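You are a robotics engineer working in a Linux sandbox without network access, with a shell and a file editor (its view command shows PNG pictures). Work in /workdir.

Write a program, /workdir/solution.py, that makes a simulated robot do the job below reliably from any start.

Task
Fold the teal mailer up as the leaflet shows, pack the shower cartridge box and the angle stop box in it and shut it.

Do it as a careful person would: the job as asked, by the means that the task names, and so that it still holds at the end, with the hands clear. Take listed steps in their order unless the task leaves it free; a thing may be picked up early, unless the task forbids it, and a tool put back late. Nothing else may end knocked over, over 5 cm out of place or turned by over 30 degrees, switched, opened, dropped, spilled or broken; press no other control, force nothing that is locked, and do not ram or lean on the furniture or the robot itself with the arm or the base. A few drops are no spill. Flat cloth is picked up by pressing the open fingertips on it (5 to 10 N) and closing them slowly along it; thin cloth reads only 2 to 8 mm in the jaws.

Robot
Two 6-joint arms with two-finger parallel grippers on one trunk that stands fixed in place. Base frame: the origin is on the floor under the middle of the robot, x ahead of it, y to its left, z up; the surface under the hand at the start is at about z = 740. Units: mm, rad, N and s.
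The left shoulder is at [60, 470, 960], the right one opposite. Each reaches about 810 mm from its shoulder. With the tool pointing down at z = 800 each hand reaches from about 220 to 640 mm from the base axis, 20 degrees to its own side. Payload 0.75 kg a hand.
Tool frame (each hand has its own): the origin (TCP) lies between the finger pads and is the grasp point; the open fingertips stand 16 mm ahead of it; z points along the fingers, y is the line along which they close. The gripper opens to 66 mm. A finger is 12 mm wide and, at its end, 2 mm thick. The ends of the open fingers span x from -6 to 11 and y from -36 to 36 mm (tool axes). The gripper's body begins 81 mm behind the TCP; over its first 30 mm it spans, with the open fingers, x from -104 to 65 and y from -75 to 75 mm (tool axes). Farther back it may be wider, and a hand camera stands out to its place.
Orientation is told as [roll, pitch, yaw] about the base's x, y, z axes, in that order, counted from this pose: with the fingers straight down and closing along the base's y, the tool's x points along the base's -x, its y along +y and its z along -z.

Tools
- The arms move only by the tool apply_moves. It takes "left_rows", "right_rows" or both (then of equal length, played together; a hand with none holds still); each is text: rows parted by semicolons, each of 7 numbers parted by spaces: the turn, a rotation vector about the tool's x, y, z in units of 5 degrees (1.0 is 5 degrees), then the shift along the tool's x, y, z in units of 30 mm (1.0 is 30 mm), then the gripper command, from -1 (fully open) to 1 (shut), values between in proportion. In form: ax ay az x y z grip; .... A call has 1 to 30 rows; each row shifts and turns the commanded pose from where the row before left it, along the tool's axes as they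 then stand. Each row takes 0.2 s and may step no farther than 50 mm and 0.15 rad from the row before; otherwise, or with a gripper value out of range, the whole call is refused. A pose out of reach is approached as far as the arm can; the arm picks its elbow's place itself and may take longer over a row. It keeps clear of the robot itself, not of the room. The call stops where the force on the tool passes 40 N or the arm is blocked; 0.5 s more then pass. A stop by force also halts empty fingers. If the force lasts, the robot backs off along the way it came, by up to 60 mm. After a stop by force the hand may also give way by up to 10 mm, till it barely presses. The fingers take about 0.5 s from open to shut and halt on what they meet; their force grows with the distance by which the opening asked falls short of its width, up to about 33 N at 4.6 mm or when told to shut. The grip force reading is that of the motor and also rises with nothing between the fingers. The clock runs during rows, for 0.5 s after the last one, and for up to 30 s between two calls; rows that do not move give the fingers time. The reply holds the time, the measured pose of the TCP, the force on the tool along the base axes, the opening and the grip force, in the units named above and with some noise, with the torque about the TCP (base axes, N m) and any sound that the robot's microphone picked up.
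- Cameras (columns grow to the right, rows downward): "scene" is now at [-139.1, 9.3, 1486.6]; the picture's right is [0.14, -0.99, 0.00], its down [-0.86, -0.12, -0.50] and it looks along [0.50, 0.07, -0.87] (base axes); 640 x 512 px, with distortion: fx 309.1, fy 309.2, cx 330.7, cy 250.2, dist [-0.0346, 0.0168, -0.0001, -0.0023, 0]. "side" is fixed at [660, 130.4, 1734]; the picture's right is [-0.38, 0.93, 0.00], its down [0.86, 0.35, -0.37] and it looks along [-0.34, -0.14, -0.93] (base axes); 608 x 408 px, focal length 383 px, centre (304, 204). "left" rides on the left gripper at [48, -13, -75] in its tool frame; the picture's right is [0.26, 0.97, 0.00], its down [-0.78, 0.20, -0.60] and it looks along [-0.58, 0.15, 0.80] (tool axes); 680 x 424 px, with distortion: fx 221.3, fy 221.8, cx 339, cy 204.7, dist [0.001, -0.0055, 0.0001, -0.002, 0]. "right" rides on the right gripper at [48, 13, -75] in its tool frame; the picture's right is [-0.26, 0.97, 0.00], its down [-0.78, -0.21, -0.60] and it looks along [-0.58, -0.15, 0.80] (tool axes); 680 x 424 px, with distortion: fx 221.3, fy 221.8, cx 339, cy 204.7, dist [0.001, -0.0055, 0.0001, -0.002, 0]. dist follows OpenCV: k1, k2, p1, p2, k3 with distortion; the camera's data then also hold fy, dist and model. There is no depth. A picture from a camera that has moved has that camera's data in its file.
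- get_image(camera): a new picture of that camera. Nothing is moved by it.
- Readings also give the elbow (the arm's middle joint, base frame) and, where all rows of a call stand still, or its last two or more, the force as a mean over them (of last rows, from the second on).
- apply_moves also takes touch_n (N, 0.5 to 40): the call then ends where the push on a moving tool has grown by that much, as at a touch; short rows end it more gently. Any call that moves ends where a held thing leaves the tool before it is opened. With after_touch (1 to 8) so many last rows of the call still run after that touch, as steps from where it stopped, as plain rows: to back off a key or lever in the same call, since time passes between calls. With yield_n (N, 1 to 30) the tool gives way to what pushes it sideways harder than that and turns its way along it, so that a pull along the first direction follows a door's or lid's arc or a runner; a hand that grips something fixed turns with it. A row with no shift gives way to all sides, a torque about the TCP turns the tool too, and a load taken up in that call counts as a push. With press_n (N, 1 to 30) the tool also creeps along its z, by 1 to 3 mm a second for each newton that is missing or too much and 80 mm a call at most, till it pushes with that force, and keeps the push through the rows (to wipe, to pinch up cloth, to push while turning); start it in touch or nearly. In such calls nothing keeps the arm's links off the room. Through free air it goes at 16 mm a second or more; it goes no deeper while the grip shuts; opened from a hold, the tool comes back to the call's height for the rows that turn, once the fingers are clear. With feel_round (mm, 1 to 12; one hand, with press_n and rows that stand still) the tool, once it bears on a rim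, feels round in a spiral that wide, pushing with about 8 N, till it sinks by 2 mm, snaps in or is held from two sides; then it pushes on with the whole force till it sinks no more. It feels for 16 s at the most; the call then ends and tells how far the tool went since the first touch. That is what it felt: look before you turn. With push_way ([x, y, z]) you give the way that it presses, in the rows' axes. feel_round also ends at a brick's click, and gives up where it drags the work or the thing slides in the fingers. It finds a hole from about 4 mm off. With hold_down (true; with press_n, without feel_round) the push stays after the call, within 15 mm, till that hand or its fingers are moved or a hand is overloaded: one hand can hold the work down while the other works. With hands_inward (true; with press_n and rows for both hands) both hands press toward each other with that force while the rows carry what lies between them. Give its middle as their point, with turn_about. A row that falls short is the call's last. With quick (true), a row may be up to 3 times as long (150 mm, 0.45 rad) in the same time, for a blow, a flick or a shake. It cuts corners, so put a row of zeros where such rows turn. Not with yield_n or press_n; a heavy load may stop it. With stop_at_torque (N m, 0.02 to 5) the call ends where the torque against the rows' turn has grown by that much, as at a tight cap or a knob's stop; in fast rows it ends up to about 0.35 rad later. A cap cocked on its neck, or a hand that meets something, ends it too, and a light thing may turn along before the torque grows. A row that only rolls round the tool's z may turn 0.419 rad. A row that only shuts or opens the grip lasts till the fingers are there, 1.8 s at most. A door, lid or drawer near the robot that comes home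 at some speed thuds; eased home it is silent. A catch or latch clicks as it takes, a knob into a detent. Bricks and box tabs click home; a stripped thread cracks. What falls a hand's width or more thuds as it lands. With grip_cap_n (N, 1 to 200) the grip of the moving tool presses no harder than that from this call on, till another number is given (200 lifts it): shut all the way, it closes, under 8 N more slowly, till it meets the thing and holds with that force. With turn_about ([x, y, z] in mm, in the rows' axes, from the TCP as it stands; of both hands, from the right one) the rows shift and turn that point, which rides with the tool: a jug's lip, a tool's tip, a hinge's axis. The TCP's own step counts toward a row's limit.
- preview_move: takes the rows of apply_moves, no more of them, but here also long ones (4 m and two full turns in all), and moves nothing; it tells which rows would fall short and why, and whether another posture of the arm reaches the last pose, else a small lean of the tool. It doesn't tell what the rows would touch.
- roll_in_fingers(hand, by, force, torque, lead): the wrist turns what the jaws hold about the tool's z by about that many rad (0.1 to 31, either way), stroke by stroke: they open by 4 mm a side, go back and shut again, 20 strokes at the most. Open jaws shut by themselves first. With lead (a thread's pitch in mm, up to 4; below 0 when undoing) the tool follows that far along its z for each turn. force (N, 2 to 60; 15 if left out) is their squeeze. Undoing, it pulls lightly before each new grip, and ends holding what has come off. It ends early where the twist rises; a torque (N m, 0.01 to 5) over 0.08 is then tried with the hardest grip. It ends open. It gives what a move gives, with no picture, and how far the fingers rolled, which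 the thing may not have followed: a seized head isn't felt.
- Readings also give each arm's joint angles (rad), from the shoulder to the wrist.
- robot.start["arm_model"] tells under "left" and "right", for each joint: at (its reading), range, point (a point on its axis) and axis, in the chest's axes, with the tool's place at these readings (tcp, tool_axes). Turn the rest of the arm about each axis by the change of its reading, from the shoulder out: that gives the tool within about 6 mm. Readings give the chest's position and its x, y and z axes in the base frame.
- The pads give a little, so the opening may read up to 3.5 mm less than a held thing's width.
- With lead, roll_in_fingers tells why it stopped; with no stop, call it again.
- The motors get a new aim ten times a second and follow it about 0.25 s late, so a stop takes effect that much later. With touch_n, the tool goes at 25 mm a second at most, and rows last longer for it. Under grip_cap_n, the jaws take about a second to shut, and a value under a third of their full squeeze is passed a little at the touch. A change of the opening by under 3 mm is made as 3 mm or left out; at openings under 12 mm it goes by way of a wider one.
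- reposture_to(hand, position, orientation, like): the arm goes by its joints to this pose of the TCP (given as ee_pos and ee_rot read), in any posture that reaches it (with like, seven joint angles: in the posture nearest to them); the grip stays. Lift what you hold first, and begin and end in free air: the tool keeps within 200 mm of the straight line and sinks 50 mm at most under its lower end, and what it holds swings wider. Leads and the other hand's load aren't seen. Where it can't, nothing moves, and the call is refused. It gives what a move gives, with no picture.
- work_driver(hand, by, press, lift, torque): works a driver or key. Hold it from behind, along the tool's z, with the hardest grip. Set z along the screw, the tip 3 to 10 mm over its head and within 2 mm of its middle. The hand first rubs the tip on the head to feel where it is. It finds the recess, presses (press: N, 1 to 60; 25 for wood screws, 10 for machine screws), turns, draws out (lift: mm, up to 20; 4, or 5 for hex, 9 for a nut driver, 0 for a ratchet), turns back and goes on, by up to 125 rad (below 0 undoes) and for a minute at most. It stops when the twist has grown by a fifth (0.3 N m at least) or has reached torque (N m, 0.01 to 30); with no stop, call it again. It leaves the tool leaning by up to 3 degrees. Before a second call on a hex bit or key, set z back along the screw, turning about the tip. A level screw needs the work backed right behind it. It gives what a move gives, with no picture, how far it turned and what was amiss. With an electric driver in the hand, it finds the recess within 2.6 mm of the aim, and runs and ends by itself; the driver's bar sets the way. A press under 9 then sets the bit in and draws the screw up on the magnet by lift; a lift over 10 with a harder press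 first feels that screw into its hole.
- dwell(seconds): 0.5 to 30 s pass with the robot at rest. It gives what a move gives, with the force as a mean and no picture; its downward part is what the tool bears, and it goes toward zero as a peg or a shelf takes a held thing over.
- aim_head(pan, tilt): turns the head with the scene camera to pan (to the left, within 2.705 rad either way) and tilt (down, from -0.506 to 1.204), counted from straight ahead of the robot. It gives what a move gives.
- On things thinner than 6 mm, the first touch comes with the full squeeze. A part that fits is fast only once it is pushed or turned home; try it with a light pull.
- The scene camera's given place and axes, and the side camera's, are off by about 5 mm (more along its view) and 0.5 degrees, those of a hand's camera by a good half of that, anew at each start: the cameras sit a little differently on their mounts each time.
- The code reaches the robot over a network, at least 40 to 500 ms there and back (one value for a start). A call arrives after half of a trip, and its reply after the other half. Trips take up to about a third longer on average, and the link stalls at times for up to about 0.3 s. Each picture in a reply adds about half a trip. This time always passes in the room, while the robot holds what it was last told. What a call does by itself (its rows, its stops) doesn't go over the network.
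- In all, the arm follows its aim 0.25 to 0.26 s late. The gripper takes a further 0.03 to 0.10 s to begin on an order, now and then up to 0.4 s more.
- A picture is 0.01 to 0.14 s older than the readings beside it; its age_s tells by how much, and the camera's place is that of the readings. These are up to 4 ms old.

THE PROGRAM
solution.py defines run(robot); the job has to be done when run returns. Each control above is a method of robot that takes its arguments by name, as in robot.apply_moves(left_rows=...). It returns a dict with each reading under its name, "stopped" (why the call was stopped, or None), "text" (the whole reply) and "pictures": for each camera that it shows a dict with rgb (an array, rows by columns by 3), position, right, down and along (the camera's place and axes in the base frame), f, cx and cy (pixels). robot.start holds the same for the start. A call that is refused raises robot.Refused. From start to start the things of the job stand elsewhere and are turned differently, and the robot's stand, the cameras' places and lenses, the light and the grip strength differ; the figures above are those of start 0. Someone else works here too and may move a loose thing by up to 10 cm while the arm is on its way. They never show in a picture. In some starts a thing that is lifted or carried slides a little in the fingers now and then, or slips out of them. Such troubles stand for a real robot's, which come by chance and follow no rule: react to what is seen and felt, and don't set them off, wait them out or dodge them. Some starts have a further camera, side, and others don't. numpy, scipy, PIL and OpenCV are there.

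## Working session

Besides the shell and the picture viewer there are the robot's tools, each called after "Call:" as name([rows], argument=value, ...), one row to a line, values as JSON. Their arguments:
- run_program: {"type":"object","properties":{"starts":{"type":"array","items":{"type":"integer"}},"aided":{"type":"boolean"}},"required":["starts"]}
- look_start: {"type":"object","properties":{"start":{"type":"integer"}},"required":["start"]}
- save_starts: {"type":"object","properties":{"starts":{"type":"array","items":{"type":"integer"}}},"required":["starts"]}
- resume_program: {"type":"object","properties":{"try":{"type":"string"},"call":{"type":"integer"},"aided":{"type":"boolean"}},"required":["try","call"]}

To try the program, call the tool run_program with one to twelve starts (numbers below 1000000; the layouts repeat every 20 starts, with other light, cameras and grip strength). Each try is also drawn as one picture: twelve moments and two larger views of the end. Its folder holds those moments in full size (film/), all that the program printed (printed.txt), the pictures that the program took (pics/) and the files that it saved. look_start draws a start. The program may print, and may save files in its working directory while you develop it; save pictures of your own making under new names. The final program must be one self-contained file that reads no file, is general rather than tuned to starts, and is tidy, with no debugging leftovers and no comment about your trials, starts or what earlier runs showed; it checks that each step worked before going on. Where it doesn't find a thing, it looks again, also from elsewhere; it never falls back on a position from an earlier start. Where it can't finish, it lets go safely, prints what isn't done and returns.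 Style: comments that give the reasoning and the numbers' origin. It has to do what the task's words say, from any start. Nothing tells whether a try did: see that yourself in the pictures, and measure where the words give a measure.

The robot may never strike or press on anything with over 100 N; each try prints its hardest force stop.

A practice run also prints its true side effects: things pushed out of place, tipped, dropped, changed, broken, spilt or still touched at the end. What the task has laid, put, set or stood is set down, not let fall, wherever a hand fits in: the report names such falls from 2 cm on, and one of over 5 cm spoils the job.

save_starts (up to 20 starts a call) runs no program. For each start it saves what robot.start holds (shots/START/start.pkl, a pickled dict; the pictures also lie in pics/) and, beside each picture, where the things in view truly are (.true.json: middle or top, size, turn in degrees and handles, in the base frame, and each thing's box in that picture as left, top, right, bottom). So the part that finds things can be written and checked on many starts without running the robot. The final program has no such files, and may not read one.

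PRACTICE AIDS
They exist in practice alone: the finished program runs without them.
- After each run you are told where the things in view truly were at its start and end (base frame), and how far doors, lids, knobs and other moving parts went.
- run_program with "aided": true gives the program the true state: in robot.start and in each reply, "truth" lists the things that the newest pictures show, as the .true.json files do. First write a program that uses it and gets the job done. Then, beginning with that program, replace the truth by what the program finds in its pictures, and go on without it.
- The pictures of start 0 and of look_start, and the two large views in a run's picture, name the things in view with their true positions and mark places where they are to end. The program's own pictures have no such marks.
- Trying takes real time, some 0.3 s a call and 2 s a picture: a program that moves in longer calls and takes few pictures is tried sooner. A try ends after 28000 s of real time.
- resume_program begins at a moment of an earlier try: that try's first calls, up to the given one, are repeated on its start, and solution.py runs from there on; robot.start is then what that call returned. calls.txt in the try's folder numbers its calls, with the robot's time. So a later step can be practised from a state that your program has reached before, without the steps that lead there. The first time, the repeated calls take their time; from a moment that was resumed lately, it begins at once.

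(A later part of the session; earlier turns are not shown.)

```bash
cd /workdir && cat dev/f_job.py
```

```text
# ------------------------------------------------------------------ the job
HUB = vec(0, 45, 0)  # the flat blank fits in a circle of 218 mm about this point of it
# Pairs of spots on small outer flaps, opposite each other.
FAR_SPOTS = [((-182, 0), (182, 0)), ((0, 230), (0, -85)), ((-116, -76), (100, 160)), ((116, -76), (-100, 160))]
TURNING_SPOT = vec(378, -40, TABLE)  # that circle clears the leaflet and both boxes here


def spring(angle):
    """Degrees by which a crease springs back from this bend."""
    return min(angle, 10.6 + 0.36 * angle)


def strain(angle, rest):
    """A crease's moment at this angle, in N mm for each mm of its length."""
    return 1.15 * np.clip((angle - rest) / spring(overbend(rest)), 0, 1)


def overbend(rest):
    """The bend from which a crease springs back to `rest`."""
    return 16.6 + rest / 0.64


class Job(Bot):
    def park(self, *arms):
        self.fly({arm: arm.swing_way(vec(330, -arm.side * 330, 960), slant(EY * arm.side, 80, arm.side), opening=OPEN)
                  for arm in arms})

    def calibrate(self):
        """Show each hand camera the flat blank from several sides, to learn the arm's errors."""
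        middle = self.sight.point(0, 45, 0)
        spot = vec(np.clip(middle[0] - 50, 310, 390), np.clip(middle[1], -70, 70), TABLE)
        for arm in self.arms:
            s, seen = arm.side, 0
            arm.work_with(TIP)
            # out to the side, forward, height, turn of the heading, dip, roll about the fingers
            for out, ahead, height, turn, dip, roll in (
                    (90, -10, 150, 0, 85, 0), (60, 0, 80, -45, 80, -30), (60, 20, 70, 0, 55, -60),
                    (110, 0, 70, 0, 40, 0), (50, 30, 60, 20, 45, 0), (30, 10, 60, 10, 65, 50),
                    (80, 0, 70, -10, 75, 85), (60, -20, 120, 0, 70, 10)):
                R = slant(heading(s * (90 + turn)), dip, s) @ rot(EZ, s * roll)
                try:
                    arm.fly(arm.swing_way(spot + vec(ahead, -s * out, height), R))
                except OutOfReach:
                    continue
                seen += self.sight.look(arm.hand, tries=12, share=0.65)
            self.park(arm)
            if seen < 4:
                raise Trouble(f'the {arm.hand} camera does not make out the blank')

    def touch_down(self, spots, push):
        """Set shut fingertips on the card; spots gives each arm its place and tool axes."""
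        for arm, (_, R) in spots.items():
            arm.work_with(TIP - EY * np.sign(R[2, 1]) * 2)
        self.fly({arm: arm.swing_way(p + 70 * EZ, R, opening=0) for arm, (p, R) in spots.items()})
        self.fly({arm: [dict(p=p + 7 * EZ)] for arm, (p, _) in spots.items()}, within=2)
        self.play({arm: [dict(p=p, force=-2 * EZ, step=4), dict(force=-push * EZ, n=2)] for arm, (p, _) in spots.items()})

    def lift_off(self, *arms, by=60):
        self.fly({arm: [dict(n=2), dict(p=arm.p + 8 * EZ, step=4), dict(p=arm.p + by * EZ)] for arm in arms})

    def drag_blank(self, place, yaw):
        """Slide and turn the flat blank under the fingertips, which grip it better than the table does."""
        sight = self.sight
        goal = place + rot(EZ, yaw) @ HUB
        for _ in range(4):
            hub, left = sight.point(*HUB), wrap(yaw - sight.yaw())
            if abs(left) < 5 and np.linalg.norm(hub - goal) < 12:
                return
            shift = (goal if abs(left) <= 60 else TURNING_SPOT) - hub
            # One finger only shifts the blank; it takes two, far apart, to turn it.
            if np.linalg.norm(shift) > 60 or abs(left) < 5:
                turn, spots = 0, {self.left if hub[1] > goal[1] else self.right: hub + CARD * EZ}
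            else:
                turn = np.clip(left, -60, 60)
                pairs = [[sight.point(*spot, CARD) for spot in pair[::way]] for pair in FAR_SPOTS for way in (1, -1)]
                spots = dict(zip(self.arms, max(pairs, key=lambda p: unit(p[0] - p[1]) @ heading(90 - turn / 2))))

            def carried(p, t):
                return hub + shift * t + rot(EZ, turn * t) @ (p - hub)

            self.touch_down({arm: (p, slant(EY * arm.side, 60, arm.side)) for arm, p in spots.items()}, 5)
            steps = np.linspace(0, 1, 2 + int(max(np.linalg.norm(shift) / 6, abs(turn) / 2)))
            self.play({arm: [dict(p=carried(p, t), force=-5 * EZ + 3 * unit(carried(p, t + 0.01) - carried(p, t)))
                             for t in steps[1:]] for arm, p in spots.items()})
            self.say('drag', *spots)
            self.lift_off(*spots)
            sight.expect_place(carried(sight.centre(), 0.9), sight.yaw() + turn * 0.9, 12, 6)
            if not sight.look('scene', *(arm.hand for arm in spots), tries=8):
                self.park(*self.arms)
                sight.find_blank()
        raise Trouble('the blank does not follow the fingers')

    def pin(self, arm, x, y, way, dip, push, flip=1):
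        self.touch_down({arm: (self.sight.point(x, y, CARD), slant(way, dip, arm.side * flip))}, push)

    def pinch(self, arm, crease, out, length, start, end, up=None, squeeze=(7, 10), press=11):
        """Fold a flap up with one hand: one fingertip pins the card, the other pad takes the flap's edge.

        crease: a point on it; out: the level way from there to the flap; start, end: the flap's angles.
        """
        back = 6
        pin, axis = crease - out * back + CARD * EZ, np.cross(out, EZ)
        # Of the two ways round, take the one that leaves the wrist's roll nearer to its middle.
        up = up or min((1, -1), key=lambda up: abs(arm.kin.posture(pin, slant(-out, 90, up))[5]))
        along = max(length * sind(start) - 0.3, 0)

        def grasp(angle):
            x, z = back + length * cosd(angle) + 1.5 * sind(angle), length * sind(angle) - 1.5 * cosd(angle) - 1.2
            tilt = np.degrees(np.arctan2(z, x) - np.arcsin(along / np.hypot(x, z)))
            return rot(axis, tilt) @ slant(-out, 90, up), np.sqrt(x * x + z * z - along ** 2) - 0.1 * along

        def pose(R, width):
            return dict(p=pin - R[:, 1] * up * (width - span) / 2, R=R)

        R, span = grasp(start)
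        arm.work_with(TIP + EY * up * span / 2)
        wide = min(span + 8, OPEN)
        over = pose(R, wide)['p']
        arm.fly(arm.swing_way(over + (25 + along) * EZ, R, opening=wide))
        arm.fly([dict(p=over + 5 * EZ)], within=1.2)
        arm.follow([dict(p=over, force=-2 * EZ, step=3), dict(force=-press * EZ, n=2)])
        self.S['w'] = span
        arm.follow([dict(p=pin, opening=span - 11, n=5)], grip_cap_n=squeeze[0])
        o = f'pinch w{arm.gap():.1f}/{span:.1f} F{arm.felt()[2]:.0f} |'
        for i, angle in enumerate(np.linspace(start, end, 2 + int((end - start) / 11))[1:]):
            R, width = grasp(angle)
            self.S['w'] = width
            arm.follow([dict(pose(R, width), opening=width - 12, n=2)], grip_cap_n=squeeze[i > 0])
            o += f' {angle:.0f}:{self.tang(self.S["panel"]):.0f} w{arm.gap() - width:.0f} g{self.reading[arm.hand + "_finger_force"]:.0f}'
            if arm.gap() < width - 9:
                break
        self.S['w'] = 0
        # Take the weight off first: a finger that opens while it presses digs into the card.
        wide = min(arm.gap() + 12, OPEN)
        clear = pose(R, wide)['p'] + 5 * EZ
        arm.follow([dict(force=0 * EZ, opening=arm.gap(), n=2), dict(p=arm.p + 5 * EZ, n=2), dict(p=clear, opening=wide, n=2)])
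        arm.fly([dict(p=arm.p + 55 * EZ)])
        self.say(o)

    def sweep(self, arm, holder, way):
        """Play a way with forces, the holder bracing against their level part."""
        down, ways = holder.force[2] * EZ, {arm: [dict(point, n=1, step=50) for point in way]}
        if down.any():
            ways[holder] = [dict(force=down - 0.4 * point['force'] * vec(1, 1, 0)) for point in way]
        if not self.play(ways) and down.any():
            holder.go(force=down, n=2)

    def hold_front(self, arm, x, lean=10):
        """Grip the upright front wall by its faces; returns the grip's place and axes."""
        sight = self.sight
        p = sight.posed('front', vec(x, -80, CARD / 2), {})[0]
        Q = sight.posed('front', EZ, {'front': max(sight.angle('front'), 80)})[1]
        down = rot(Q[:, 2], lean * arm.side) @ Q[:, 1]
        R = min((frame(down, Q[:, 2] * s) for s in (1, -1)), key=lambda R: abs(arm.kin.posture(p, R)[5]))
        arm.work_with(TIP)
        arm.fly(arm.swing_way(p - 55 * down, R, opening=30))
        arm.fly([dict(p=p)], within=2)
        arm.follow([dict(opening=0, n=4)], grip_cap_n=200)
        return p, R

    def start_back(self, arm, holder, top=60):
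        """The back wall has no free edge, so it is pinned flat and the floor is swung up from it."""
        sight, side = self.sight, arm.side
        X, Y, _ = sight.axes()
        self.pin(holder, -side * 35, 62, rot(EZ, -30 * side) @ X * side, 50, 12)
        p, R = self.hold_front(arm, side * 40)
        crease = sight.point(0, 51.5, CARD / 2)

        def swung(angle):
            Q = rot(X, -angle)
            return dict(p=crease + Q @ (p - crease), R=rot(X, -0.8 * angle) @ R,
                        force=Q @ EZ * strain(angle, 0) * 180 / 103)

        arm.follow([swung(angle) for angle in np.linspace(0, top, 13)[1:]])
        self.say('swung', arm, holder)
        rest = top - spring(top)
        arm.follow([dict(swung(angle), force=0 * EZ) for angle in np.linspace(top, rest, 6)[1:]])
        holder.fly([dict(n=2), dict(p=holder.p + 8 * EZ, step=4), dict(p=holder.p + 110 * EZ - side * 110 * X)])
        arm.fly([dict(swung(angle), force=0 * EZ) for angle in np.linspace(rest, 0, 6)[1:]])
        arm.fly([dict(opening=30, n=3), dict(p=p - 60 * R[:, 2])])
        sight.expect('back', rest, 5)
        self.say('back started')

    def push_back(self, arm, holder, top, hold=30):
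        """Take the lid between the open fingers, from the side, and carry it over until the back wall is at `top`."""
        sight, side = self.sight, arm.side
        X, Y, _ = sight.axes()
        rest = sight.angle('back')
        self.pin(holder, -side * 114, -12, side * X, 41, 15)
        along = slant(rot(EZ, -5 * side) @ X * -side, 16, side)[:, 2]

        def touch(angle, bent, clear=0):
            # The finger slides toward the crease as it goes, so that its friction holds the floor down.
            reach = np.interp(angle, (25, 135), (176, 140))
            p, Q = sight.posed('lid', vec(side * 68, reach, -clear), {'back': angle, 'lid': sight.angle('lid') + 9 * bent})
            roll = np.interp(angle, (25, 135), (35, 86))  # as far as the wrist's range allows
            return dict(p=p, R=frame(along, side * rot(X, roll) @ EZ), force=Q[:, 2] * 2 * bent)

        arm.work_with(TIP - EY * side * OPEN / 2)
        first = touch(rest, 0, 18)
        arm.fly(arm.swing_way(first['p'] + side * 80 * X + 60 * EZ, first['R'], opening=OPEN))
        arm.fly([dict(p=first['p'] + side * 75 * X), dict(p=first['p'])])
        for part in np.array_split(np.linspace(rest, top, 27), 3):
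            self.sweep(arm, holder, [touch(angle, strain(angle, rest) / 1.15) for angle in part])
            self.say('push %.0f' % part[-1], arm, holder)
        for _ in range(hold // 30):
            self.call('dwell', seconds=30)
            self.say('held', arm)
        rest = top - spring(top)
        self.sweep(arm, holder, [touch(angle, strain(angle, rest) / 1.15) for angle in np.linspace(top, rest - 12, 14)])
        self.say('back', arm, holder)
        self.fly({arm: [dict(p=arm.p + side * 90 * X)],
                  holder: [dict(n=2), dict(p=holder.p + 8 * EZ, step=4), dict(p=holder.p + 70 * EZ - side * 100 * X)]})
        sight.expect('back', rest, 5)
        self.say('back')

    def push_front(self, arm, holder, top, hold=30):
        sight, side = self.sight, arm.side
        X, Y, _ = sight.axes()
        rest = sight.angle('front')
        self.pin(holder, -side * 50, 20, side * X, 45, 11)

        def touch(angle):
            edge, Q = sight.posed('front', vec(side * 35, -102, 0), {'front': angle})
            slope = max(angle, 84)
            steep = np.interp(angle, (30, 60), (0.8, 0.3))
            return dict(p=edge - 9 * (EZ * sind(slope) - Y * cosd(slope)),
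                        force=(Q[:, 2] + steep * Q[:, 1]) * strain(angle, rest) * 180 / 45)

        R = frame(-EZ, Y * side)
        R = min((R, R @ rot(EZ, 180)), key=lambda R: -R[:, 0] @ X * side)
        arm.work_with(TIP - EY * 20 * np.sign(R[:, 1] @ Y))
        first = touch(rest)['p'] - 8 * Y
        arm.fly(arm.swing_way(first + 60 * EZ, R, opening=40))
        arm.fly([dict(p=first)], within=2)
        for part in np.array_split(np.linspace(rest, top, 24), 3):
            self.sweep(arm, holder, [touch(angle) for angle in part])
            self.say('push %.0f' % part[-1], arm, holder)
        for _ in range(hold // 30):
            self.call('dwell', seconds=30)
            self.say('held', arm)
        rest = top - spring(top)
        self.sweep(arm, holder, [dict(touch(angle), force=0 * EZ) for angle in np.linspace(top, rest - 10, 9)])
        self.lift_off(arm, holder, by=70)
        sight.expect('front', rest, 5)
        self.say('front')

    def unpin(self, holder):
        back = -holder.R[:, 2]
        return [dict(n=2), dict(p=holder.p + 8 * back, step=4), dict(p=holder.p + 110 * back)]

    def push_ears(self, arm, holder, top=150, hold=20):
        """Fold one side's ears in with the open fingers side by side; in the end they wedge both ears at once."""
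        sight, side = self.sight, arm.side
        X, Y, _ = sight.axes()
        self.pin(holder, -side * 114, -5, side * X, 41, 15)
        R = frame(slant(-side * X, 36, 1)[:, 2], Y * side)
        R = min((R, R @ rot(EZ, 180)), key=lambda R: R[2, 0])
        arm.work_with(TIP)

        def touch(wall, angle):
            way, ear = (1 if wall == 'back' else -1), wall + ' ear' + END[side]
            # Sliding down the ear, the finger's friction holds the floor on the table.
            height = np.interp(angle, (0, top), (29, 17))
            p, Q = sight.posed(ear, vec(side * 124, way * (51.5 + height), 0), {ear: angle})
            x, y, z = sight.axes() @ (p - Q[:, 2] * np.interp(angle, (90, 150), (0, 2.5)) - sight.centre())
            opening = min(2 * way * y, OPEN)
            return dict(p=sight.point(x, y - way * opening / 2, z), opening=opening, force=-1.5 * side * X * (angle > 45))

        for wall, last in (('back', 125), ('front', top)):
            first = touch(wall, -16)
            clear = first['p'] + side * 45 * X
            arm.fly(arm.swing_way(clear + 50 * EZ, R, opening=OPEN) if wall == 'back' else [dict(p=arm.p + side * 45 * X, opening=OPEN)])
            arm.fly([dict(p=clear), dict(p=first['p'])], within=3)
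            for part in np.array_split(np.linspace(-10, last, 27), 3):
                self.sweep(arm, holder, [touch(wall, angle) for angle in part])
                self.say('ear %.0f' % part[-1], arm, holder)
            if wall == 'front':
                self.call('dwell', seconds=hold)
                self.say('held', arm)
            self.sweep(arm, holder, [dict(touch(wall, angle), force=0 * EZ) for angle in np.linspace(last, 45, 10)])
            self.say('ear', arm)
        self.fly({arm: [dict(p=arm.p + side * 30 * X + 20 * EZ), dict(p=arm.p + side * 60 * X + 80 * EZ)], holder: self.unpin(holder)})
        for wall in ('front', 'back'):
            sight.expect(wall + ' ear' + END[side], 90, 8)

    def side_edge(self, side, angles, y=0):
        """The side flap's free edge at these angles of its three creases."""
        return self.sight.posed('inner' + END[side], vec(side * 199.8, y, 0),
                                {name + END[side]: angle for name, angle in zip(('outer', 'rim', 'inner'), angles)})

    def raise_side(self, arm, holder):
        """Run the lower of the open fingers under the side flap and lift it upright."""
        sight, side = self.sight, arm.side
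        X = sight.axes()[0] * side
        rests = vec(*(sight.angle(name + END[side]) for name in ('outer', 'rim', 'inner')))
        dip = 30

        def touch(outer, bent, depth=20):
            angles = vec(outer, *(rests[1:] + 8 * bent))
            edge, Q = self.side_edge(side, angles, -10)
            slope = max(angles.sum(), dip - 6)
            p = edge - depth * (X * cosd(slope) + EZ * sind(slope))
            return dict(p=np.r_[p[:2], max(p[2], TABLE + 3.5)], force=Q[:, 2] * 1.3 * bent)

        arm.work_with(TIP - EY * side * OPEN / 2)
        first = touch(rests[0], 0)['p']
        first[2] = max(first[2] - 8, TABLE + 2.5)
        arm.fly(arm.swing_way(first + 35 * X + 50 * EZ, slant(-X, dip, side), opening=OPEN))
        arm.fly([dict(p=first + 35 * X + 4 * EZ)], within=1.5)
        arm.follow([dict(p=first + 30 * X), dict(p=first, step=4)])
        self.say('under', arm)
        for part in np.array_split(np.linspace(rests[0], 97, 24), 3):
            self.sweep(arm, holder, [touch(angle, strain(angle, rests[0]) / 1.15) for angle in part])
            self.say('side %.0f' % part[-1], arm, holder)
        self.call('dwell', seconds=10)
        self.sweep(arm, holder, [touch(angle, 0) for angle in np.linspace(90, 35, 10)])
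        arm.fly([dict(p=arm.p + 45 * X), dict(p=arm.p + 55 * X + 70 * EZ)])
        sight.expect('outer' + END[side], 50, 6)
        self.say('side')

    def roll_side(self, arm, holder):
        """One finger rolls the inner wall over; the other then closes on the outer wall from outside."""
        sight, side = self.sight, arm.side
        X = sight.axes()[0] * side
        rests = vec(*(sight.angle(name + END[side]) for name in ('outer', 'rim', 'inner')))

        def touch(angles, clear=0, depth=None):
            total = sum(angles)
            dip, depth = np.interp(total, (70, 130, 180, 235), (78, 70, 70, 95)), depth or np.interp(total, (110, 160, 220), (16, 20, 18))
            edge, Q = self.side_edge(side, angles, -23)
            slope = max(total, dip + 17)
            tip = edge - depth * (X * cosd(slope) + EZ * sind(slope)) + clear * X
            R = slant(-X, dip, -side)
            outward = side * R[:, 1]
            thick = np.interp(total, (150, 210), (2, 0))
            opening = min((95 - (tip - sight.centre()) @ X) / sind(dip), OPEN) if total > 175 else OPEN
            return dict(p=tip + outward * (opening / 2 + thick), R=R, opening=opening,
                        force=Q[:, 2] * np.interp(total, (rests.sum(), 120, 180, 230), (0, 2, 2.5, 0)))

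        arm.work_with(TIP)
        first = touch(rests, 14)
        arm.fly(arm.swing_way(first['p'] + 50 * EZ, first['R'], opening=OPEN))
        arm.fly([dict(p=first['p'])], within=2)
        stages = [rests, (90, rests[1] + 10, rests[2] + 10), (90, 90, max(rests[2] + 12, 25)), (90, 97, 50)]
        for a, b in zip(stages, stages[1:]):
            self.sweep(arm, holder, [touch(angles) for angles in np.linspace(a, b, 13)[1:]])
            self.say('roll %s' % np.array(b), arm, holder)
            if b is stages[2] and sight.angle('outer' + END[-side]) > 60:
                # The hands would meet from here on, and the flap is now pushed downward anyway.
                holder.fly(self.unpin(holder))
                self.park(holder)
        self.sweep(arm, holder, [touch(stages[-1], depth=depth) for depth in (15, 12, 9, 6, 4)])
        self.say('low', arm)
        shut = sight.point(side * 90, -23, 11)
        for cap in (20, 30):
            arm.follow([dict(p=shut - X * 3, opening=0, force=0 * EZ, n=4)], grip_cap_n=cap)
            self.say('shut', arm)
            if arm.gap() < 11:
                break
        arm.follow([dict(p=shut, R=slant(-X, 91, -side), n=3)], grip_cap_n=7)
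        self.say('level', arm)
        for down in (2, 4, 6, 7):
            arm.follow([dict(p=shut - down * EZ, force=-min(3 * down, 10) * EZ, n=3)])
            self.say('seat', arm)
        arm.follow([dict(n=3)], grip_cap_n=4)
        self.say('soft', arm)
        arm.follow([dict(force=0 * EZ, n=2), dict(opening=16, n=3)])
        self.say('open', arm)
        arm.follow([dict(opening=50, n=3)])
        self.say('open', arm)
        self.lift_off(arm, by=90)
        if holder.force.any():
            holder.fly(self.unpin(holder))
        for name in ('outer', 'rim', 'inner'):
            sight.expect(name + END[side], 90, 3)

    def hold_ears(self, arm):
        """Press the two ears of the arm's own side down, which draws the front and back walls upright."""
        sight, side = self.sight, arm.side
        X, Y, _ = sight.axes()
        R = frame(slant(-side * X, 25, 1)[:, 2], Y * side)
        R = min((R, R @ rot(EZ, 180)), key=lambda R: R[2, 0])
        arm.work_with(vec(19.5, 0, -20))  # the fingers' underside, 36 mm from their tips

        def touch(t):
            a, b = (sight.posed(wall + ' ear' + END[side], vec(side * 113, way * 98.5, CARD / 2),
                                {wall: sight.angle(wall) * (1 - t) + 92 * t})[0] for wall, way in (('back', 1), ('front', -1)))
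            return dict(p=(a + b) / 2, opening=min((a - b) @ Y - 19, OPEN), force=-10 * EZ)

        first = touch(0)
        arm.fly(arm.swing_way(first['p'] + 50 * EZ, R, opening=first['opening']))
        arm.fly([dict(p=first['p'] + 6 * EZ)], within=1.5)
        arm.follow([dict(first, n=4)])
        self.say('on ears', arm)
        for t in (0.25, 0.5, 0.75, 1):
            arm.follow([dict(touch(t), n=2)])
            self.say('ears held', arm)

    def pick(self, arm, centre, yaw, size):
        """Take a box from above, across its width."""
        p = vec(*centre[:2], TABLE + size[2] - 14)
        R = min((frame(-EZ, heading(yaw + turn)) for turn in (90, -90)), key=lambda R: abs(arm.kin.posture(p, R)[5]))
        arm.work_with(TIP)
        arm.fly(arm.swing_way(p + 90 * EZ, R, opening=OPEN))
        arm.fly([dict(p=p + 25 * EZ)], within=1.5)
        arm.fly([dict(p=p, step=10)])
        arm.follow([dict(opening=0, n=6)], grip_cap_n=8)
        self.say('gripped', arm)
        arm.follow([dict(p=p + 15 * EZ, step=5), dict(p=p + 90 * EZ)])
        self.say('lifted', arm)

    def place(self, arm, x, closing, size):
        """Set the held box down inside, the hand leaning away from the lid."""
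        sight, side = self.sight, arm.side
        X, Y, _ = sight.axes()
        p, down = sight.point(x, 1, CARD + size[2] - 14), rot(X, 18) @ -EZ
        R = frame(down, closing)
        R = max((R, R @ rot(EZ, 180)), key=lambda R: R[:, 0] @ (Y - side * X))
        arm.fly(arm.swing_way(sight.point(side * 190, -10, 110), R))
        arm.fly([dict(p=p + 75 * EZ), dict(p=p + 45 * EZ)], within=1.5)
        self.say('over', arm)
        arm.fly([dict(p=p + 12 * EZ, step=8)])
        self.say('low', arm)
        arm.follow([dict(p=p + 1 * EZ, force=-2 * EZ, step=3)])
        self.say('down', arm)
        arm.follow([dict(opening=size[1] + 8, force=0 * EZ, n=4)])
        self.say('let go', arm)
        arm.fly([dict(p=p - 20 * down, step=5), dict(p=p - 20 * down + 70 * EZ), dict(p=sight.point(side * 190, -10, 130))])
        self.say('out', arm)

    def steady(self, arm, x, push):
        """Hold the box down by the rim on the arm's own side."""
        sight, side = self.sight, arm.side
        self.touch_down({arm: (sight.point(side * x, 5, 54), slant(-side * sight.axes()[0], 41, side))}, push)
        self.say('steady', arm)

    def twist(self, arm, panel, point, inward, top, hold):
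        """Grip a flap by its faces and turn it about its crease with the wrist.

        point, inward: where the fingertips go and the way they point, on the flat blank.
        """
        sight = self.sight
        p, Q = sight.posed(panel, point, {panel: top / 2})
        held = min((frame(inward, way) for way in (EZ, -EZ)), key=lambda R: abs(arm.kin.posture(p, Q @ R)[5]))

        def pose(angle, back=0):
            p, Q = sight.posed(panel, point - back * held[:, 2], {panel: angle})
            return dict(p=p, R=Q @ held)

        start, rest = sight.angle(panel), top - spring(top)
        arm.work_with(TIP)
        arm.fly(arm.swing_way(**pose(start, 70), opening=36))
        arm.fly([pose(start)], within=1.5)
        arm.follow([dict(opening=0, n=4)], grip_cap_n=200)
        self.say('gripped', arm)
        for part in np.array_split(np.linspace(start, top, 27), 3):
            arm.follow([pose(angle) for angle in part])
            self.say('twist %.0f' % part[-1], arm)
        self.call('dwell', seconds=hold)
        arm.follow([pose(angle) for angle in np.linspace(top, rest, 12)])
        self.say('back', arm)
        arm.fly([dict(opening=20, n=3), pose(rest, 70)])
        sight.expect(panel, rest, 5)
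        self.say('free')

    def fold_wing(self, arm):
        side = arm.side
        self.twist(arm, 'wing' + END[side], vec(side * 113, 170, CARD / 2), vec(-side * sind(20), -cosd(20), 0), 159, 30)

    def start_tuck(self, arm):
        side = arm.side
        self.twist(arm, 'tuck', vec(side * 62, 229, CARD / 2), vec(-side * cosd(10), -sind(10), 0), 98, 15)

    def shut_lid(self, arm, holder):
        """One fingertip on the tuck flap steers it in behind the front wall; the other then presses the lid home."""
        sight, side = self.sight, arm.side
        X, Y, _ = sight.axes()
        upright = frame(slant(-side * X, 75, 1)[:, 2], Y)
        upright = min((upright, upright @ rot(EZ, 180)), key=lambda R: R[:, 0] @ X * side)
        rests = sight.angle('lid'), sight.angle('tuck')

        def steer(lid, tuck, clear=0):
            angles = {'lid': lid, 'tuck': tuck}
            tip, Q = sight.posed('tuck', vec(0, 229, -clear), angles)
            hinge, L = sight.posed('lid', vec(0, 102.6, -1.5), angles)
            tilt = rot(X, np.interp(lid, (52, 60, 69), (0, 12, 21)))
            # The other fingertip rides just over the lid, ready to take over.
            opening = min((tip - hinge) @ L[:, 2] / -(tilt @ Y @ L[:, 2]) + np.interp(lid, (50, 66), (12, 0)), OPEN) if lid > 30 else 56
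            force = Q[:, 2] * 5 * strain(tuck, rests[1]) + Q[:, 1] * np.interp(tuck, (80, 110), (0, 1.5))
            return dict(p=tip + tilt @ Y * opening / 2 + 1.5 * EZ, R=tilt @ upright, opening=opening, force=force)

        def press(lid, reach, push):
            tip = sight.posed('lid', vec(0, 102.6 + reach, -1.5), {'lid': lid})[0]
            return dict(p=tip - Y * 30, R=upright, opening=60, force=-push * EZ, n=2)

        arm.work_with(TIP)
        first = steer(*rests, 10)
        arm.fly(arm.swing_way(first['p'] + 50 * EZ, upright, opening=first['opening']))
        arm.fly([dict(p=first['p'])], within=1.5)
        stages = [rests, (18, rests[1] + 14), (35, rests[1] + 15), (52, rests[1] + 17), (55, 90), (59, 111), (64, 111), (69, 110)]
        for a, b in zip(stages, stages[1:]):
            self.sweep(arm, holder, [steer(*angles) for angles in np.linspace(a, b, 7)[1:]])
            self.say('lid %s' % np.array(b), arm, holder)
        for lid, reach, push in ((70, 62, 3), (76, 68, 6), (83, 75, 7), (89, 80, 8), (92, 80, 12)):
            arm.follow([press(lid, reach, push)])
            self.say('press %.0f' % lid, arm)
        self.call('dwell', seconds=30)
        self.lift_off(arm)
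        self.say('off')
        holder.fly(self.unpin(holder))
        sight.expect('lid', 90, 2)
```

```bash
cd /workdir && cat dev/z_debug.py dev/x17.py dry.py; cat tools.py
```

```text
# ================= development only
import pickle, base64
np.set_printoptions(precision=1, suppress=True, linewidth=200)
TN={'front wall':'front','back wall':'back','lid':'lid','tuck flap':'tuck'}
for _e in ('left','right'):
    TN.update({f'{_e} front ear':f'front ear {_e}',f'{_e} back ear':f'back ear {_e}',f'{_e} lid wing':f'wing {_e}',f'{_e} outer wall':f'outer {_e}',f'{_e} wall top':f'rim {_e}',f'{_e} inner wall':f'inner {_e}'})
def short(n): return ''.join(w[0] for w in n.split()) if ' ' in n else n
class DevBot(Job):
    def __init__(s,robot):
        s.n=0;s.T={};s.last={};s.S={};s.mark=None
        if 'SNAP' in globals():
            d=pickle.loads(base64.b64decode(SNAP));s.robot=robot
            s.__dict__.update(d['bot']);s.arms=s.left,s.right=Arm.__new__(Arm),Arm.__new__(Arm);s.sight=Sight.__new__(Sight)
            for o,v in zip((*s.arms,s.sight),d['parts']): o.__dict__.update(v);o.bot=s
            for a in s.arms: k=Kinematics.__new__(Kinematics);k.__dict__.update(a.kin);a.kin=k
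        else: super().__init__(robot)
        s.upd(robot.start)
    def snap(s):
        bot={k:v for k,v in s.__dict__.items() if k not in('robot','arms','left','right','sight')}
        bot['reading']={k:v for k,v in s.reading.items() if k not in('pictures','truth','arm_model')}
        parts=[{k:(v.__dict__ if k=='kin' else v) for k,v in o.__dict__.items() if k!='bot'} for o in (*s.arms,s.sight)]
        with open('state.pkl','ab') as f: pickle.dump(dict(n=s.n,bot=bot,parts=parts),f)
    def upd(s,r):
        for t in r.get('truth') or []: s.T[t['name']]=dict(t,n=s.n)
    def call(s,control,**k):
        s.n+=1;r=super().call(control,**k);s.upd(r)
        if r.get('stopped') or 'short' in r.get('text','') or s.extra(r): print('!!',s.n,control,r.get('stopped') or '',s.extra(r)[:300])
        return r
    def picture(s,camera):
        s.snap();pic=super().picture(camera)
        if 'DRY' not in globals():
            with open('v%03d_%s.pkl'%(s.n,camera),'wb') as f: pickle.dump(dict(pic,rgb=cv2.imencode('.png',np.ascontiguousarray(pic['rgb']))[1]),f)
        return pic
    def play(s,ways,**k):
        if 'DRY' in globals(): s.robot.bot=s
        return super().play(ways,**k)
    def extra(s,r):
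        std=('time_s','left_','right_','chest','head pan','right joints','left joints','stopped in','stops so far')
        return ' | '.join(l for l in r.get('text','').split('\n') if l.strip() and not l.startswith(std)) if 'left_ee_pos' in r else ''
    def tang(s,name): return s.truth().get(name,0)
    def truth(s): return {TN[k[12:]]:t['now'] for k,t in s.T.items() if k[12:] in TN}
    def tr(s,full=False):
        cur={short(k):round(v) for k,v in s.truth().items()};m=s.T.get('teal mailer');o=[]
        if m: cur['M']=(*m['centre'],m['yaw'],m['tilt'])
        for k,v in cur.items():
            if (full and v!=0) or s.last.get(k,0)!=v: o.append(f'{k}={v:.0f}' if k!='M' else 'M=(%.0f %.0f %.0f y%.0f t%.0f)'%v)
        s.last=cur;return ' '.join(o)
    def say(s,tag,*arms):
        Q=s.sight.axes();o=f'#{s.n} {tag}'
        for a in arms:
            p=a.where();o+=f" {a.hand[0]}{Q@(p-s.sight.centre())} e{Q@(p-a.p)} F{np.round(Q@a.felt()).astype(int)}"+(' w%.1f'%a.gap() if 1<a.gap()<64 else '')
        print(o,s.tr());s.snap()
    def debug_fit(s,views,x,hits,share):
        m=s.T.get('teal mailer');t=s.truth();o=''
        if m: o='d(%.1f %.1f %.1f)'%(x[30]-m['centre'][0],x[31]-m['centre'][1],wrap(x[32]-m['yaw']))
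        o+=''.join(f' {short(k)}={x[32+INDEX[k]]:.0f}/{v:.0f}' for k,v in t.items() if abs(x[32+INDEX[k]]-v)>2.5)
        if s.S.get('verbose',1) or share<.6: print(f"   see#{s.n} {''.join(v.camera[0] for v in views)} {hits} {share:.2f} {o}")
        for v in views:
            off,J,uv,_=s.sight.match(v,x,3);im=v.rgb.copy();im[v.usable<.5]//=2
            for p,e in zip(uv,off): cv2.circle(im,tuple(np.round(p).astype(int)),0 if v.camera=='scene' else 1,(255,255,0) if abs(e)<1.5 else (255,0,0),-1)
            cv2.imwrite('o%03d_%s.jpg'%(s.n,v.camera),im[::-1,::-1,::-1] if v.camera!='scene' else im[...,::-1])
    def adopt(s,spread=.5):
        for k,v in s.truth().items(): s.sight.expect(k,v,spread)
        m=s.T['teal mailer'];s.sight.expect_place(m['centre'],m['yaw'],spread,spread)
    def sync(s,tol=14,**want):
        want={k.replace('_',' '):v for k,v in want.items()}
        if 'DRY' in globals():
            for k,v in want.items(): s.sight.expect(k,v,1)
            return
        s.snap();s.call('get_image',camera='scene');s.adopt();s.say('sync')
        if s.T['teal mailer']['tilt']>4 or any(abs(s.tang(k)-v)>tol for k,v in want.items()): raise Trouble('off %s'%want)
def run(robot):
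    b=DevBot(robot)
    try: main(b)
    except Trouble as e: print('TROUBLE',e)
    finally: b.snap();print('END',b.n,b.tr(True))
def main(b):
    S=b.sight;L,R=b.arms
    b.S['verbose']=0
    R.go(force=-18*EZ,n=2);b.sync()
    b.shut_lid(L,R)
    b.park(L,R);b.sync()
    b.call('dwell',seconds=30);b.sync();print(b.truth())
"""dry.py START [-v]: runs solution.py on an ideal robot; reports reach and clearances"""
import sys,os,io,contextlib,traceback,base64
sys.path.insert(0,'/workdir')
from tools import *
os.makedirs('/tmp/dry',exist_ok=True);os.chdir('/workdir')
sn=int(sys.argv[1]);st=start(sn);st['truth']=list(truth(sn).values())
G={'DRY':True};exec(compile(open('solution.py').read(),'solution.py','exec'),G);os.chdir('/tmp/dry')
if os.path.exists('state.pkl'): os.remove('state.pkl')
from scipy.spatial.transform import Rotation as Rot
R0=np.diag([-1.,1,-1])
def hull(w):
    o=[]
    for s in(-1,1):
        for z,r in((12,3),(2,5),(-12,8),(-28,11),(-46,14),(-66,16)): o.append((3,s*(w/2+r),z,r))
    for y in(-57,-28,0,28,57): o.append((0,y,-98,20))
    o+=[(-45,0,-112,22),(-80,0,-112,26),(35,0,-88,14),(48,0,-80,18),(0,0,-130,32),(0,0,-165,30),(0,0,-200,34)]
    return np.array(o,float)
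def paneldist(c,R,t,poly):
    q=(c-t)@R;P=np.array(poly,np.float32)
    d=np.array([-cv2.pointPolygonTest(P,(float(a),float(b)),True) for a,b in q[:,:2]]).clip(0)
    return np.hypot(d,(np.abs(q[:,2]-1.5)-1.5).clip(0))
def update(self,views,**k): return True
def find(self):
    m=self.bot.T['teal mailer'];self.expect_place(m['centre'],m['yaw'],1,1);return True
G['Sight'].update=update;G['Sight'].find_blank=find;G['Sight'].view=lambda s,c:s.bot.picture(c)
class Mock:
    class Refused(Exception): pass
    def __init__(s):
        s.start=st;s.r={k:v for k,v in st.items() if k not in('pictures','truth')};s.a={};s.n=0;d=None
        if 'SNAP' in G:
            d=pickle.loads(base64.b64decode(G['SNAP']));s.r=dict(d['bot']['reading']);s.start=s.r;s.n=d['n']
        for i,h in enumerate(('left','right')):
            s.a[h]=dict(p=np.array(s.r[h+'_ee_pos']),R=Rot.from_euler('xyz',s.r[h+'_ee_rot']).as_matrix()@R0,w=s.r[h+'_opening'],k=G['Kinematics'](st,h),q=np.array(s.r[h+'_joint angles'])[G['JOINTS']])
            if d: s.a[h].update(p=d['parts'][i]['sent'][0],R=d['parts'][i]['sent'][1])
            s.a[h]['qm']=s.a[h]['q'].copy()
    def apply_moves(s,**k):
        s.n+=1
        rows={h:[list(map(float,r.split())) for r in k[h+'_rows'].split(';')] for h in s.a if h+'_rows' in k}
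        n=len(next(iter(rows.values())));worst={};PR,Pt,_,_=s.bot.sight.panels()
        flying=any(f.name=='fly' for f in traceback.extract_stack()) and not s.bot.S.get('held')
        def note(k,v): worst[k]=min(worst.get(k,1e9),v)
        for i in range(n):
            C={}
            for h,a in s.a.items():
                arm=s.bot.arm(h)
                if h in rows:
                    r=np.array(rows[h][i])
                    if np.linalg.norm(r[:3])*np.radians(5)>.15 or np.linalg.norm(r[3:6])*30>50: print('REFUSED',s.n,r,file=sys.stderr)
                    a['p']=a['p']+a['R']@r[3:6]*30;a['R']=a['R']@G['expm'](np.radians(r[:3]*5));a['w']=max(33*(1-r[6]),s.bot.S.get('w',0))
                    q,e=a['k'].inverse(a['p'],a['R'],a['q'])
                    a['q']=q;q=q-arm.lag[:,0];a['qm']=np.clip(a['qm'],q-arm.lag[:,1],q+arm.lag[:,1])
                    if i==n-1 and arm.force.any(): a['qm']=arm.q.copy()
                a['m']=a['k'].forward(a['qm'])[:2]
                p,R,_,pt=a['k'].forward(a['qm']+arm.offsets);H=hull(a['w'])
                low=min((p+R@[0,y*a['w']/2,16])[2] for y in(-1,1));p=p+[0,0,max(0,740-low)]
                c=p+H[:,:3]@R.T
                link=np.array([pt[2]+(pt[4]-pt[2])*t for t in np.linspace(0,.9,7)])
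                C[h]=(np.r_[c,link],np.r_[H[:,3],[35]*7])
                if h in rows:
                    c,r=C[h];big=r>15
                    note(h+' table',(c[big,2]-r[big]-740).min()+6)
                    note(h+' deck',(np.hypot(np.maximum(c[:,0]-172,0),np.maximum(c[:,2]-835,0))-r).min())
                    note(h+' leaflet',(600+np.maximum(c[:,2]-740,0)*.3-c[:,0]-r).min())
                    note(h+' wrist',abs(np.degrees(a['q'][4])))
                    for nm,Q,t in zip(G['PANELS'],PR,Pt): note(h+' '+nm,(paneldist(c[big],Q,t,G['PANELS'][nm][3])-r[big]).min()+6)
                    if flying:
                        for nm,Q,t in zip(G['PANELS'],PR,Pt): note(h+' finger in flight '+nm,(paneldist(c[~big],Q,t,G['PANELS'][nm][3])-r[~big]).min()+13)
            note('hands',(np.linalg.norm(C['left'][0][:,None]-C['right'][0],axis=2)-C['left'][1][:,None]-C['right'][1]).min())
        bad={k:int(v) for k,v in worst.items() if v<12}
        if bad: print('   ** CLOSE',s.n,[f.name+':%d'%f.lineno for f in traceback.extract_stack() if f.filename=='solution.py' and f.name not in('run','call','play','fly','follow','go')][-2:],bad,file=sys.stderr)
        s.r=dict(s.r,text='',stopped=None)
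        for h,a in s.a.items():
            q=np.zeros(7);q[G['JOINTS']]=a['qm']
            s.r.update({h+'_ee_pos':a['m'][0],h+'_ee_rot':Rot.from_matrix(a['m'][1]@R0).as_euler('xyz'),h+'_opening':a['w'],h+'_joint angles':q})
        return s.r
    def dwell(s,**k): s.n+=1;return s.r
    def aim_head(s,**k): s.n+=1;return s.r
    def get_image(s,camera): s.n+=1;return dict(pictures={camera:st['pictures'].get(camera)})
out=io.StringIO()
try:
    with contextlib.redirect_stdout(out if '-v' not in sys.argv else sys.stdout): G['run'](Mock())
    print('dry ok',[l for l in out.getvalue().split('\n') if l.startswith(('TROUBLE','END'))])
except Exception: print(out.getvalue()[-400:]);print(traceback.format_exc()[-900:])
import json,glob,pickle,numpy as np
def truth(s):
    out={}
    for f in glob.glob(f'/workdir/shots/{s}/pics/*.true.json'):
        for t in json.load(open(f))['things']: out[t['name']]=t
    return out
import cv2
def start(s): return pickle.load(open(f'/workdir/shots/{s}/start.pkl','rb'))
def ray(c,uv):
    uv=np.array(uv,float).reshape(-1,1,2)
    K=np.array([[c['f'],0,c['cx']],[0,c.get('fy',c['f']),c['cy']],[0,0,1]])
    n=cv2.undistortPoints(uv,K,np.array(c.get('dist',[0]*5),float)).reshape(-1,2)
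    d=n[:,:1]*np.array(c['right'])+n[:,1:]*np.array(c['down'])+np.array(c['along'])
    return d/np.linalg.norm(d,axis=1,keepdims=True)
def onz(c,uv,z=740):
    d=ray(c,uv); p=np.array(c['position'])
    return p+d*((z-p[2])/d[:,2:])
def proj(c,P):
    P=np.array(P,float).reshape(-1,3)-np.array(c['position'])
    Q=np.c_[P@np.array(c['right']),P@np.array(c['down']),P@np.array(c['along'])]
    K=np.array([[c['f'],0,c['cx']],[0,c.get('fy',c['f']),c['cy']],[0,0,1]])
    return cv2.projectPoints(Q,np.zeros(3),np.zeros(3),K,np.array(c.get('dist',[0]*5),float))[0].reshape(-1,2)
def tri(cs,uvs):
    A=np.zeros((3,3));b=np.zeros(3)
    for c,uv in zip(cs,uvs):
        d=ray(c,uv)[0];M=np.eye(3)-np.outer(d,d);A+=M;b+=M@np.array(c['position'])
    return np.linalg.solve(A,b)
def top(c,rgb=None,z=742,x=(100,850),y=(-550,550),s=1.0):
    rgb=c['rgb'] if rgb is None else rgb
    X,Y=np.meshgrid(np.arange(x[1],x[0],-s),np.arange(y[1],y[0],-s),indexing='ij')
    uv=proj(c,np.c_[X.ravel(),Y.ravel(),np.full(X.size,z)]).reshape(X.shape+(2,)).astype(np.float32)
    return cv2.remap(rgb,uv[...,0],uv[...,1],cv2.INTER_CUBIC)
def snaps(run):
    f=open(glob.glob(f'/workdir/runs/{run}*/state.pkl')[0],'rb');o={}
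    while True:
        try: d=pickle.load(f)
        except EOFError: return o
        o[d['n']]=d
def scat(panels,cols,w=330,h=200,fn='/workdir/pics/s.png'):
    rows=(len(panels)+cols-1)//cols;im=np.full((rows*h,cols*w,3),255,np.uint8)
    for k,(t,x,y) in enumerate(panels):
        x,y=np.array(x,float),np.array(y,float);ox,oy=(k%cols)*w,(k//cols)*h
        x0,x1,y0,y1=x.min(),x.max()+1e-9,y.min(),y.max()+1e-9
        f=lambda a,b:(int(ox+10+(a-x0)/(x1-x0)*(w-20)),int(oy+h-10-(b-y0)/(y1-y0)*(h-35)))
        cv2.rectangle(im,f(x0,y0),f(x1,y1),(180,180,180))
        if x0<0<x1: cv2.line(im,f(0,y0),f(0,y1),(180,180,180))
        if y0<0<y1: cv2.line(im,f(x0,0),f(x1,0),(180,180,180))
        for a,b in zip(x,y): cv2.circle(im,f(a,b),2,(200,0,0),-1)
        cv2.putText(im,f'{t} x{x0:.3g}..{x1:.3g} y{y0:.3g}..{y1:.3g}',(ox+5,oy+15),0,.38,(0,0,0))
    cv2.imwrite(fn,im)
from PIL import Image
def load(fn):
    fn=fn.replace('.png','').replace('.json','')
    c=json.load(open(fn+'.json'));c['rgb']=np.array(Image.open(fn+'.png').convert('RGB'));return c
```

```bash
cd /workdir && cat runs/048*/printed.txt; echo ------; cat runs/049*/printed.txt; ls runs/048*/ runs/048*/film pics; sed -n '/def crush_tuck/,$p' old/f_job_048.py
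```

```text
#370 tuck 78 l[-33.   47.2 159.9] e[ 2.  -3.9 -1.3] F[0 0 4] w61.4 or=90 back=89 lid=-2 tuck=85
#371 tuck 111 l[-33.3  45.1 140.3] e[ 1.7 -2.2 -3. ] F[7 5 2] w53.0 or=89 tuck=111
#372 tuck 145 l[-33.8  45.  137.5] e[1.2 3.1 8.7] F[-7 -5  6] w21.0 or=90 lid=1 tuck=131
#373 pinched l[-33.5  52.4 132.8] e[1.5 3.8 9.7] F[-1 -2  4] w5.1 tuck=172 M=(349 -21 741 y-94 t0)
#374 held l[-33.3  52.4 132.8] e[1.7 3.9 9.7] F[-1 -2  5] w5.0 
#376 free tuck=104
#377 sync 
#380 lid 8 l[-28.9  12.8 125.4] e[-0.9 -1.  -3.2] F[ 2  2 -2] w60.3 back=91 lid=6
#381 lid 17 l[-29.2   2.3 124. ] e[-1.2  1.1 -2.5] F[ 6  7 -1] w63.7 back=92 lid=12 M=(348 -21 741 y-94 t0)
#382 lid 26 l[-29.7  -6.7 122. ] e[-1.7  3.4  0.8] F[4 7 1] w63.8 lid=18 M=(346 -20 741 y-93 t0)
#383 lid 35 l[-29.3 -12.8 116.9] e[-1.3  3.   3. ] F[1 3 5] w59.0 lid=25 M=(345 -20 741 y-92 t0)
#384 lid 44 l[-28.5 -15.5 107.9] e[-0.5  0.6  2.4] F[-2  1  6] w44.6 lid=34 tuck=105 M=(343 -20 741 y-91 t0)
#385 lid 52 l[-27.9 -14.4 100.2] e[0.1 0.8 3.8] F[-1  0  6] w29.8 lid=42 tuck=131 M=(342 -20 741 y-91 t0)
#386 lid 61 l[-26.4 -19.9  87.8] e[ 1.6 -2.2  3.5] F[-2 -1  9] w36.5 lid=52 tuck=126
#387 lid 70 l[-25.3 -22.8  78.9] e[ 2.7 -4.2  5.3] F[-3 -2 11] w43.0 lid=60 tuck=123
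#388 lid 79 l[-28.7 -29.2  73.4] e[-0.7  8.5  4.1] F[5 7 2] w45.0 lid=67 tuck=111 M=(342 -20 741 y-90 t0)
#389 lid 88 l[-29.2 -30.1  71.8] e[-1.2 16.4 12.3] F[ 1  3 11] w42.4 lid=69 tuck=115
#390 press l[-29.1 -32.   67.9] e[-1.1 14.3 11.4] F[-4  1 14] w43.4 lid=73
#391 press l[-32.2 -44.3  52.5] e[-4.2  1.9 -4. ] F[ 2  2 12] w31.0 wr=89 wl=89 lid=90 tuck=106
#392 press l[-32.3 -46.6  50.4] e[-4.3 -0.4 -6.1] F[ 1  1 14] w28.3 lid=92 tuck=104
#397 sync back=91 wl=88 lid=52
END 397 ir=84 fel=89 rr=95 or=90 fer=89 rl=95 il=84 ol=90 ber=89 front=90 bel=89 wr=89 back=91 wl=88 lid=52 tuck=104 M=(342 -20 741 y-90 t0)
------
#368 sync M=(348 -21 742 y-94 t0)
#375 lid [18.  62.7] l[ -2.4  25.5 156. ] e[-2.4  2.   1. ] F[8 7 1] w55.7 r[90.1  3.8 52.2] e[ 2.1 -0.6 -1.8] F[-1  1 18] back=92 lid=14 tuck=64 M=(348 -21 741 y-94 t0)
#376 lid [35.  63.7] l[ -3.5  -7.  136.4] e[-3.5  2.4  2.8] F[6 5 1] w44.0 r[89.9  3.8 52.2] e[ 1.9 -0.7 -1.8] F[-1  1 20] or=90 lid=26 tuck=73
#377 lid [52.  65.7] l[ -3.6 -20.7 109.4] e[-3.6  3.1  4.5] F[-1  1  3] w53.0 r[90.   3.8 52.2] e[ 2.  -0.7 -1.8] F[ 0  1 20] lid=39 tuck=80
#378 lid [55 90] l[ -3.3 -13.8  96.2] e[-3.3  4.9  3.4] F[6 2 2] w56.3 r[90.   3.8 52.2] e[ 2.  -0.7 -1.8] F[ 0  3 20] or=89 lid=42 tuck=99
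#379 lid [ 59 111] l[-4.1 -7.5 90.9] e[-4.1  8.2  6.8] F[6 2 1] w48.2 r[90.   3.7 52.2] e[ 2.  -0.7 -1.8] F[-2  4 18] or=90 lid=43 tuck=118
#380 lid [ 64 111] l[-5.4 -4.8 87.8] e[-5.4 15.3 10.1] F[6 4 1] w43.5 r[90.   3.7 52.2] e[ 2.  -0.8 -1.8] F[-2  5 19] lid=41 tuck=125
#381 lid [ 69 110] l[-5.6 -7.1 83.2] e[-5.6 15.9 12. ] F[4 2 4] w43.5 r[90.   3.7 52.2] e[ 2.  -0.8 -1.8] F[-2  6 18] or=89 lid=45 tuck=126
#382 press 70 l[-5.7 -5.9 95.6] e[-5.7 29.4 18.6] F[-3  5 11] w63.7 lid=30 tuck=66
#383 press 76 l[ -6.3 -11.1  96.1] e[-6.3 32.1 23.7] F[ 6 12 11] w63.8 ir=85 rr=94 or=90 fer=90 tuck=65 M=(343 -20 741 y-93 t0)
#384 press 83 l[ -5.9 -13.6  94.6] e[-5.9 38.5 29.4] F[ 4 12 15] lid=32 tuck=63
#385 press 89 l[ -5.8 -13.   93.5] e[-5.8 45.1 35.9] F[-6  7 34] tuck=64
#386 press 92 l[ -5.7 -13.6  93.1] e[-5.7 44.6 39.8] F[-8  6 39] lid=33
!! 388 apply_moves stopped in row 1 (left hand): the held thing left the tool; the commanded pose is now the measured one 
#389 off ir=86 fer=89 il=85 back=91 lid=22 M=(294 -18 741 y-90 t0)
#393 sync lid=18 M=(297 -14 741 y-91 t0)
#395 sync 
{'inner right': 85.5, 'front ear left': 89.4, 'rim right': 93.7, 'outer right': 89.5, 'front ear right': 89.4, 'rim left': 94.6, 'inner left': 84.6, 'outer left': 89.5, 'back ear right': 89.4, 'front': 89.6, 'back ear left': 89.4, 'wing right': 88.5, 'back': 91.0, 'wing left': 87.7, 'lid': 17.6, 'tuck': 63.9}
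END 395 ir=86 fel=89 rr=94 or=90 fer=89 rl=95 il=85 ol=90 ber=89 front=90 bel=89 wr=88 back=91 wl=88 lid=18 tuck=64 M=(297 -14 741 y-91 t0)
pics:
m0.png
m1.png
mos.png
s.png

runs/048_start5/:
calls.txt
film
film.png
pics
printed.txt
solution.py
state.pkl

runs/048_start5/film:
00_891s.png
01_956s.png
02_956s.png
03_1026s.png
04_1080s.png
05_1080s.png
06_1086s.png
07_1086s.png
08_1143s.png
09_1183s.png
10_1183s.png
11_1184s.png
    def crush_tuck(self, arm):
        """Roll the tuck flap down with one finger, then pinch it flat against the lid."""
        sight, side = self.sight, arm.side
        X, Y, _ = sight.axes()
        R = frame(slant(-side * X, 75, 1)[:, 2], Y)
        R = min((R, R @ rot(EZ, 180)), key=lambda R: R[:, 0] @ X * side)
        rest = sight.angle('tuck')

        def touch(angle, clear=0):
            tip, Q = sight.posed('tuck', vec(side * 35, 233, -clear), {'tuck': angle})
            behind = (sight.posed('lid', vec(0, 172, 0), {})[0] - tip) @ Y
            opening = min(behind + np.interp(angle, (100, 140), (30, 0)), OPEN)
            return dict(p=tip + Y * opening / 2 + 1.5 * EZ, opening=opening, force=Q[:, 2] * 4 * strain(angle, rest) * (angle < 135))

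        arm.work_with(TIP)
        first = touch(rest, 12)
        arm.fly(arm.swing_way(first['p'] + 40 * EZ, R, opening=OPEN))
        arm.fly([dict(p=first['p'])], within=2)
        for part in np.array_split(np.linspace(rest, 145, 21), 3):
            arm.follow([touch(angle) for angle in part])
            self.say('tuck %.0f' % part[-1], arm)
        arm.follow([dict(touch(172), opening=0, n=5)], grip_cap_n=12)
        self.say('pinched', arm)
        self.call('dwell', seconds=30)
        self.say('held', arm)
        arm.follow([dict(p=arm.p - 22 * Y, opening=OPEN, n=5)])
        arm.fly([dict(p=arm.p + 70 * EZ)])
        sight.expect('tuck', 105, 5)
        self.say('free')

    def shut_lid(self, arm, holder):
        """One finger pushes the lid down; the other bends the tuck flap in behind the front wall."""
        sight, side = self.sight, arm.side
        X, Y, _ = sight.axes()
        R = frame(slant(-side * X, 75, 1)[:, 2], Y)
        R = min((R, R @ rot(EZ, 180)), key=lambda R: R[:, 0] @ X * side)
        rest = sight.angle('lid')

        def touch(angle, clear=0):
            reach = np.interp(angle, (20, 55, 68, 72, 86), (75, 66, 52, 52, 86))
            tip, Q = sight.posed('lid', vec(side * 28, 102.6 + reach, -clear), {'lid': angle})
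            guide = sight.posed('tuck', vec(0, 220, 0), {'lid': angle, 'tuck': 118})[0]
            opening = min((tip - guide) @ Y + np.interp(angle, (30, 52, 70, 78), (40, 0, 0, 18)), OPEN)
            return dict(p=tip - Y * opening / 2 + 1.5 * EZ, opening=opening, force=Q[:, 2] * 160 / reach * strain(angle, rest))

        arm.work_with(TIP)
        first = touch(rest, 9)
        arm.fly(arm.swing_way(first['p'] + 70 * EZ, R, opening=OPEN))
        arm.fly([dict(p=first['p'])], within=2)
        for part in np.array_split(np.linspace(rest, 88, 40), 10):
            arm.follow([touch(angle) for angle in part])
            self.say('lid %.0f' % part[-1], arm)
        for push in (5, 10, 16):
            arm.follow([dict(touch(90), force=-push * EZ, n=3)])
            self.say('press', arm)
        self.lift_off(arm)
        holder.fly(self.unpin(holder))
        sight.expect('lid', 90, 2)
```

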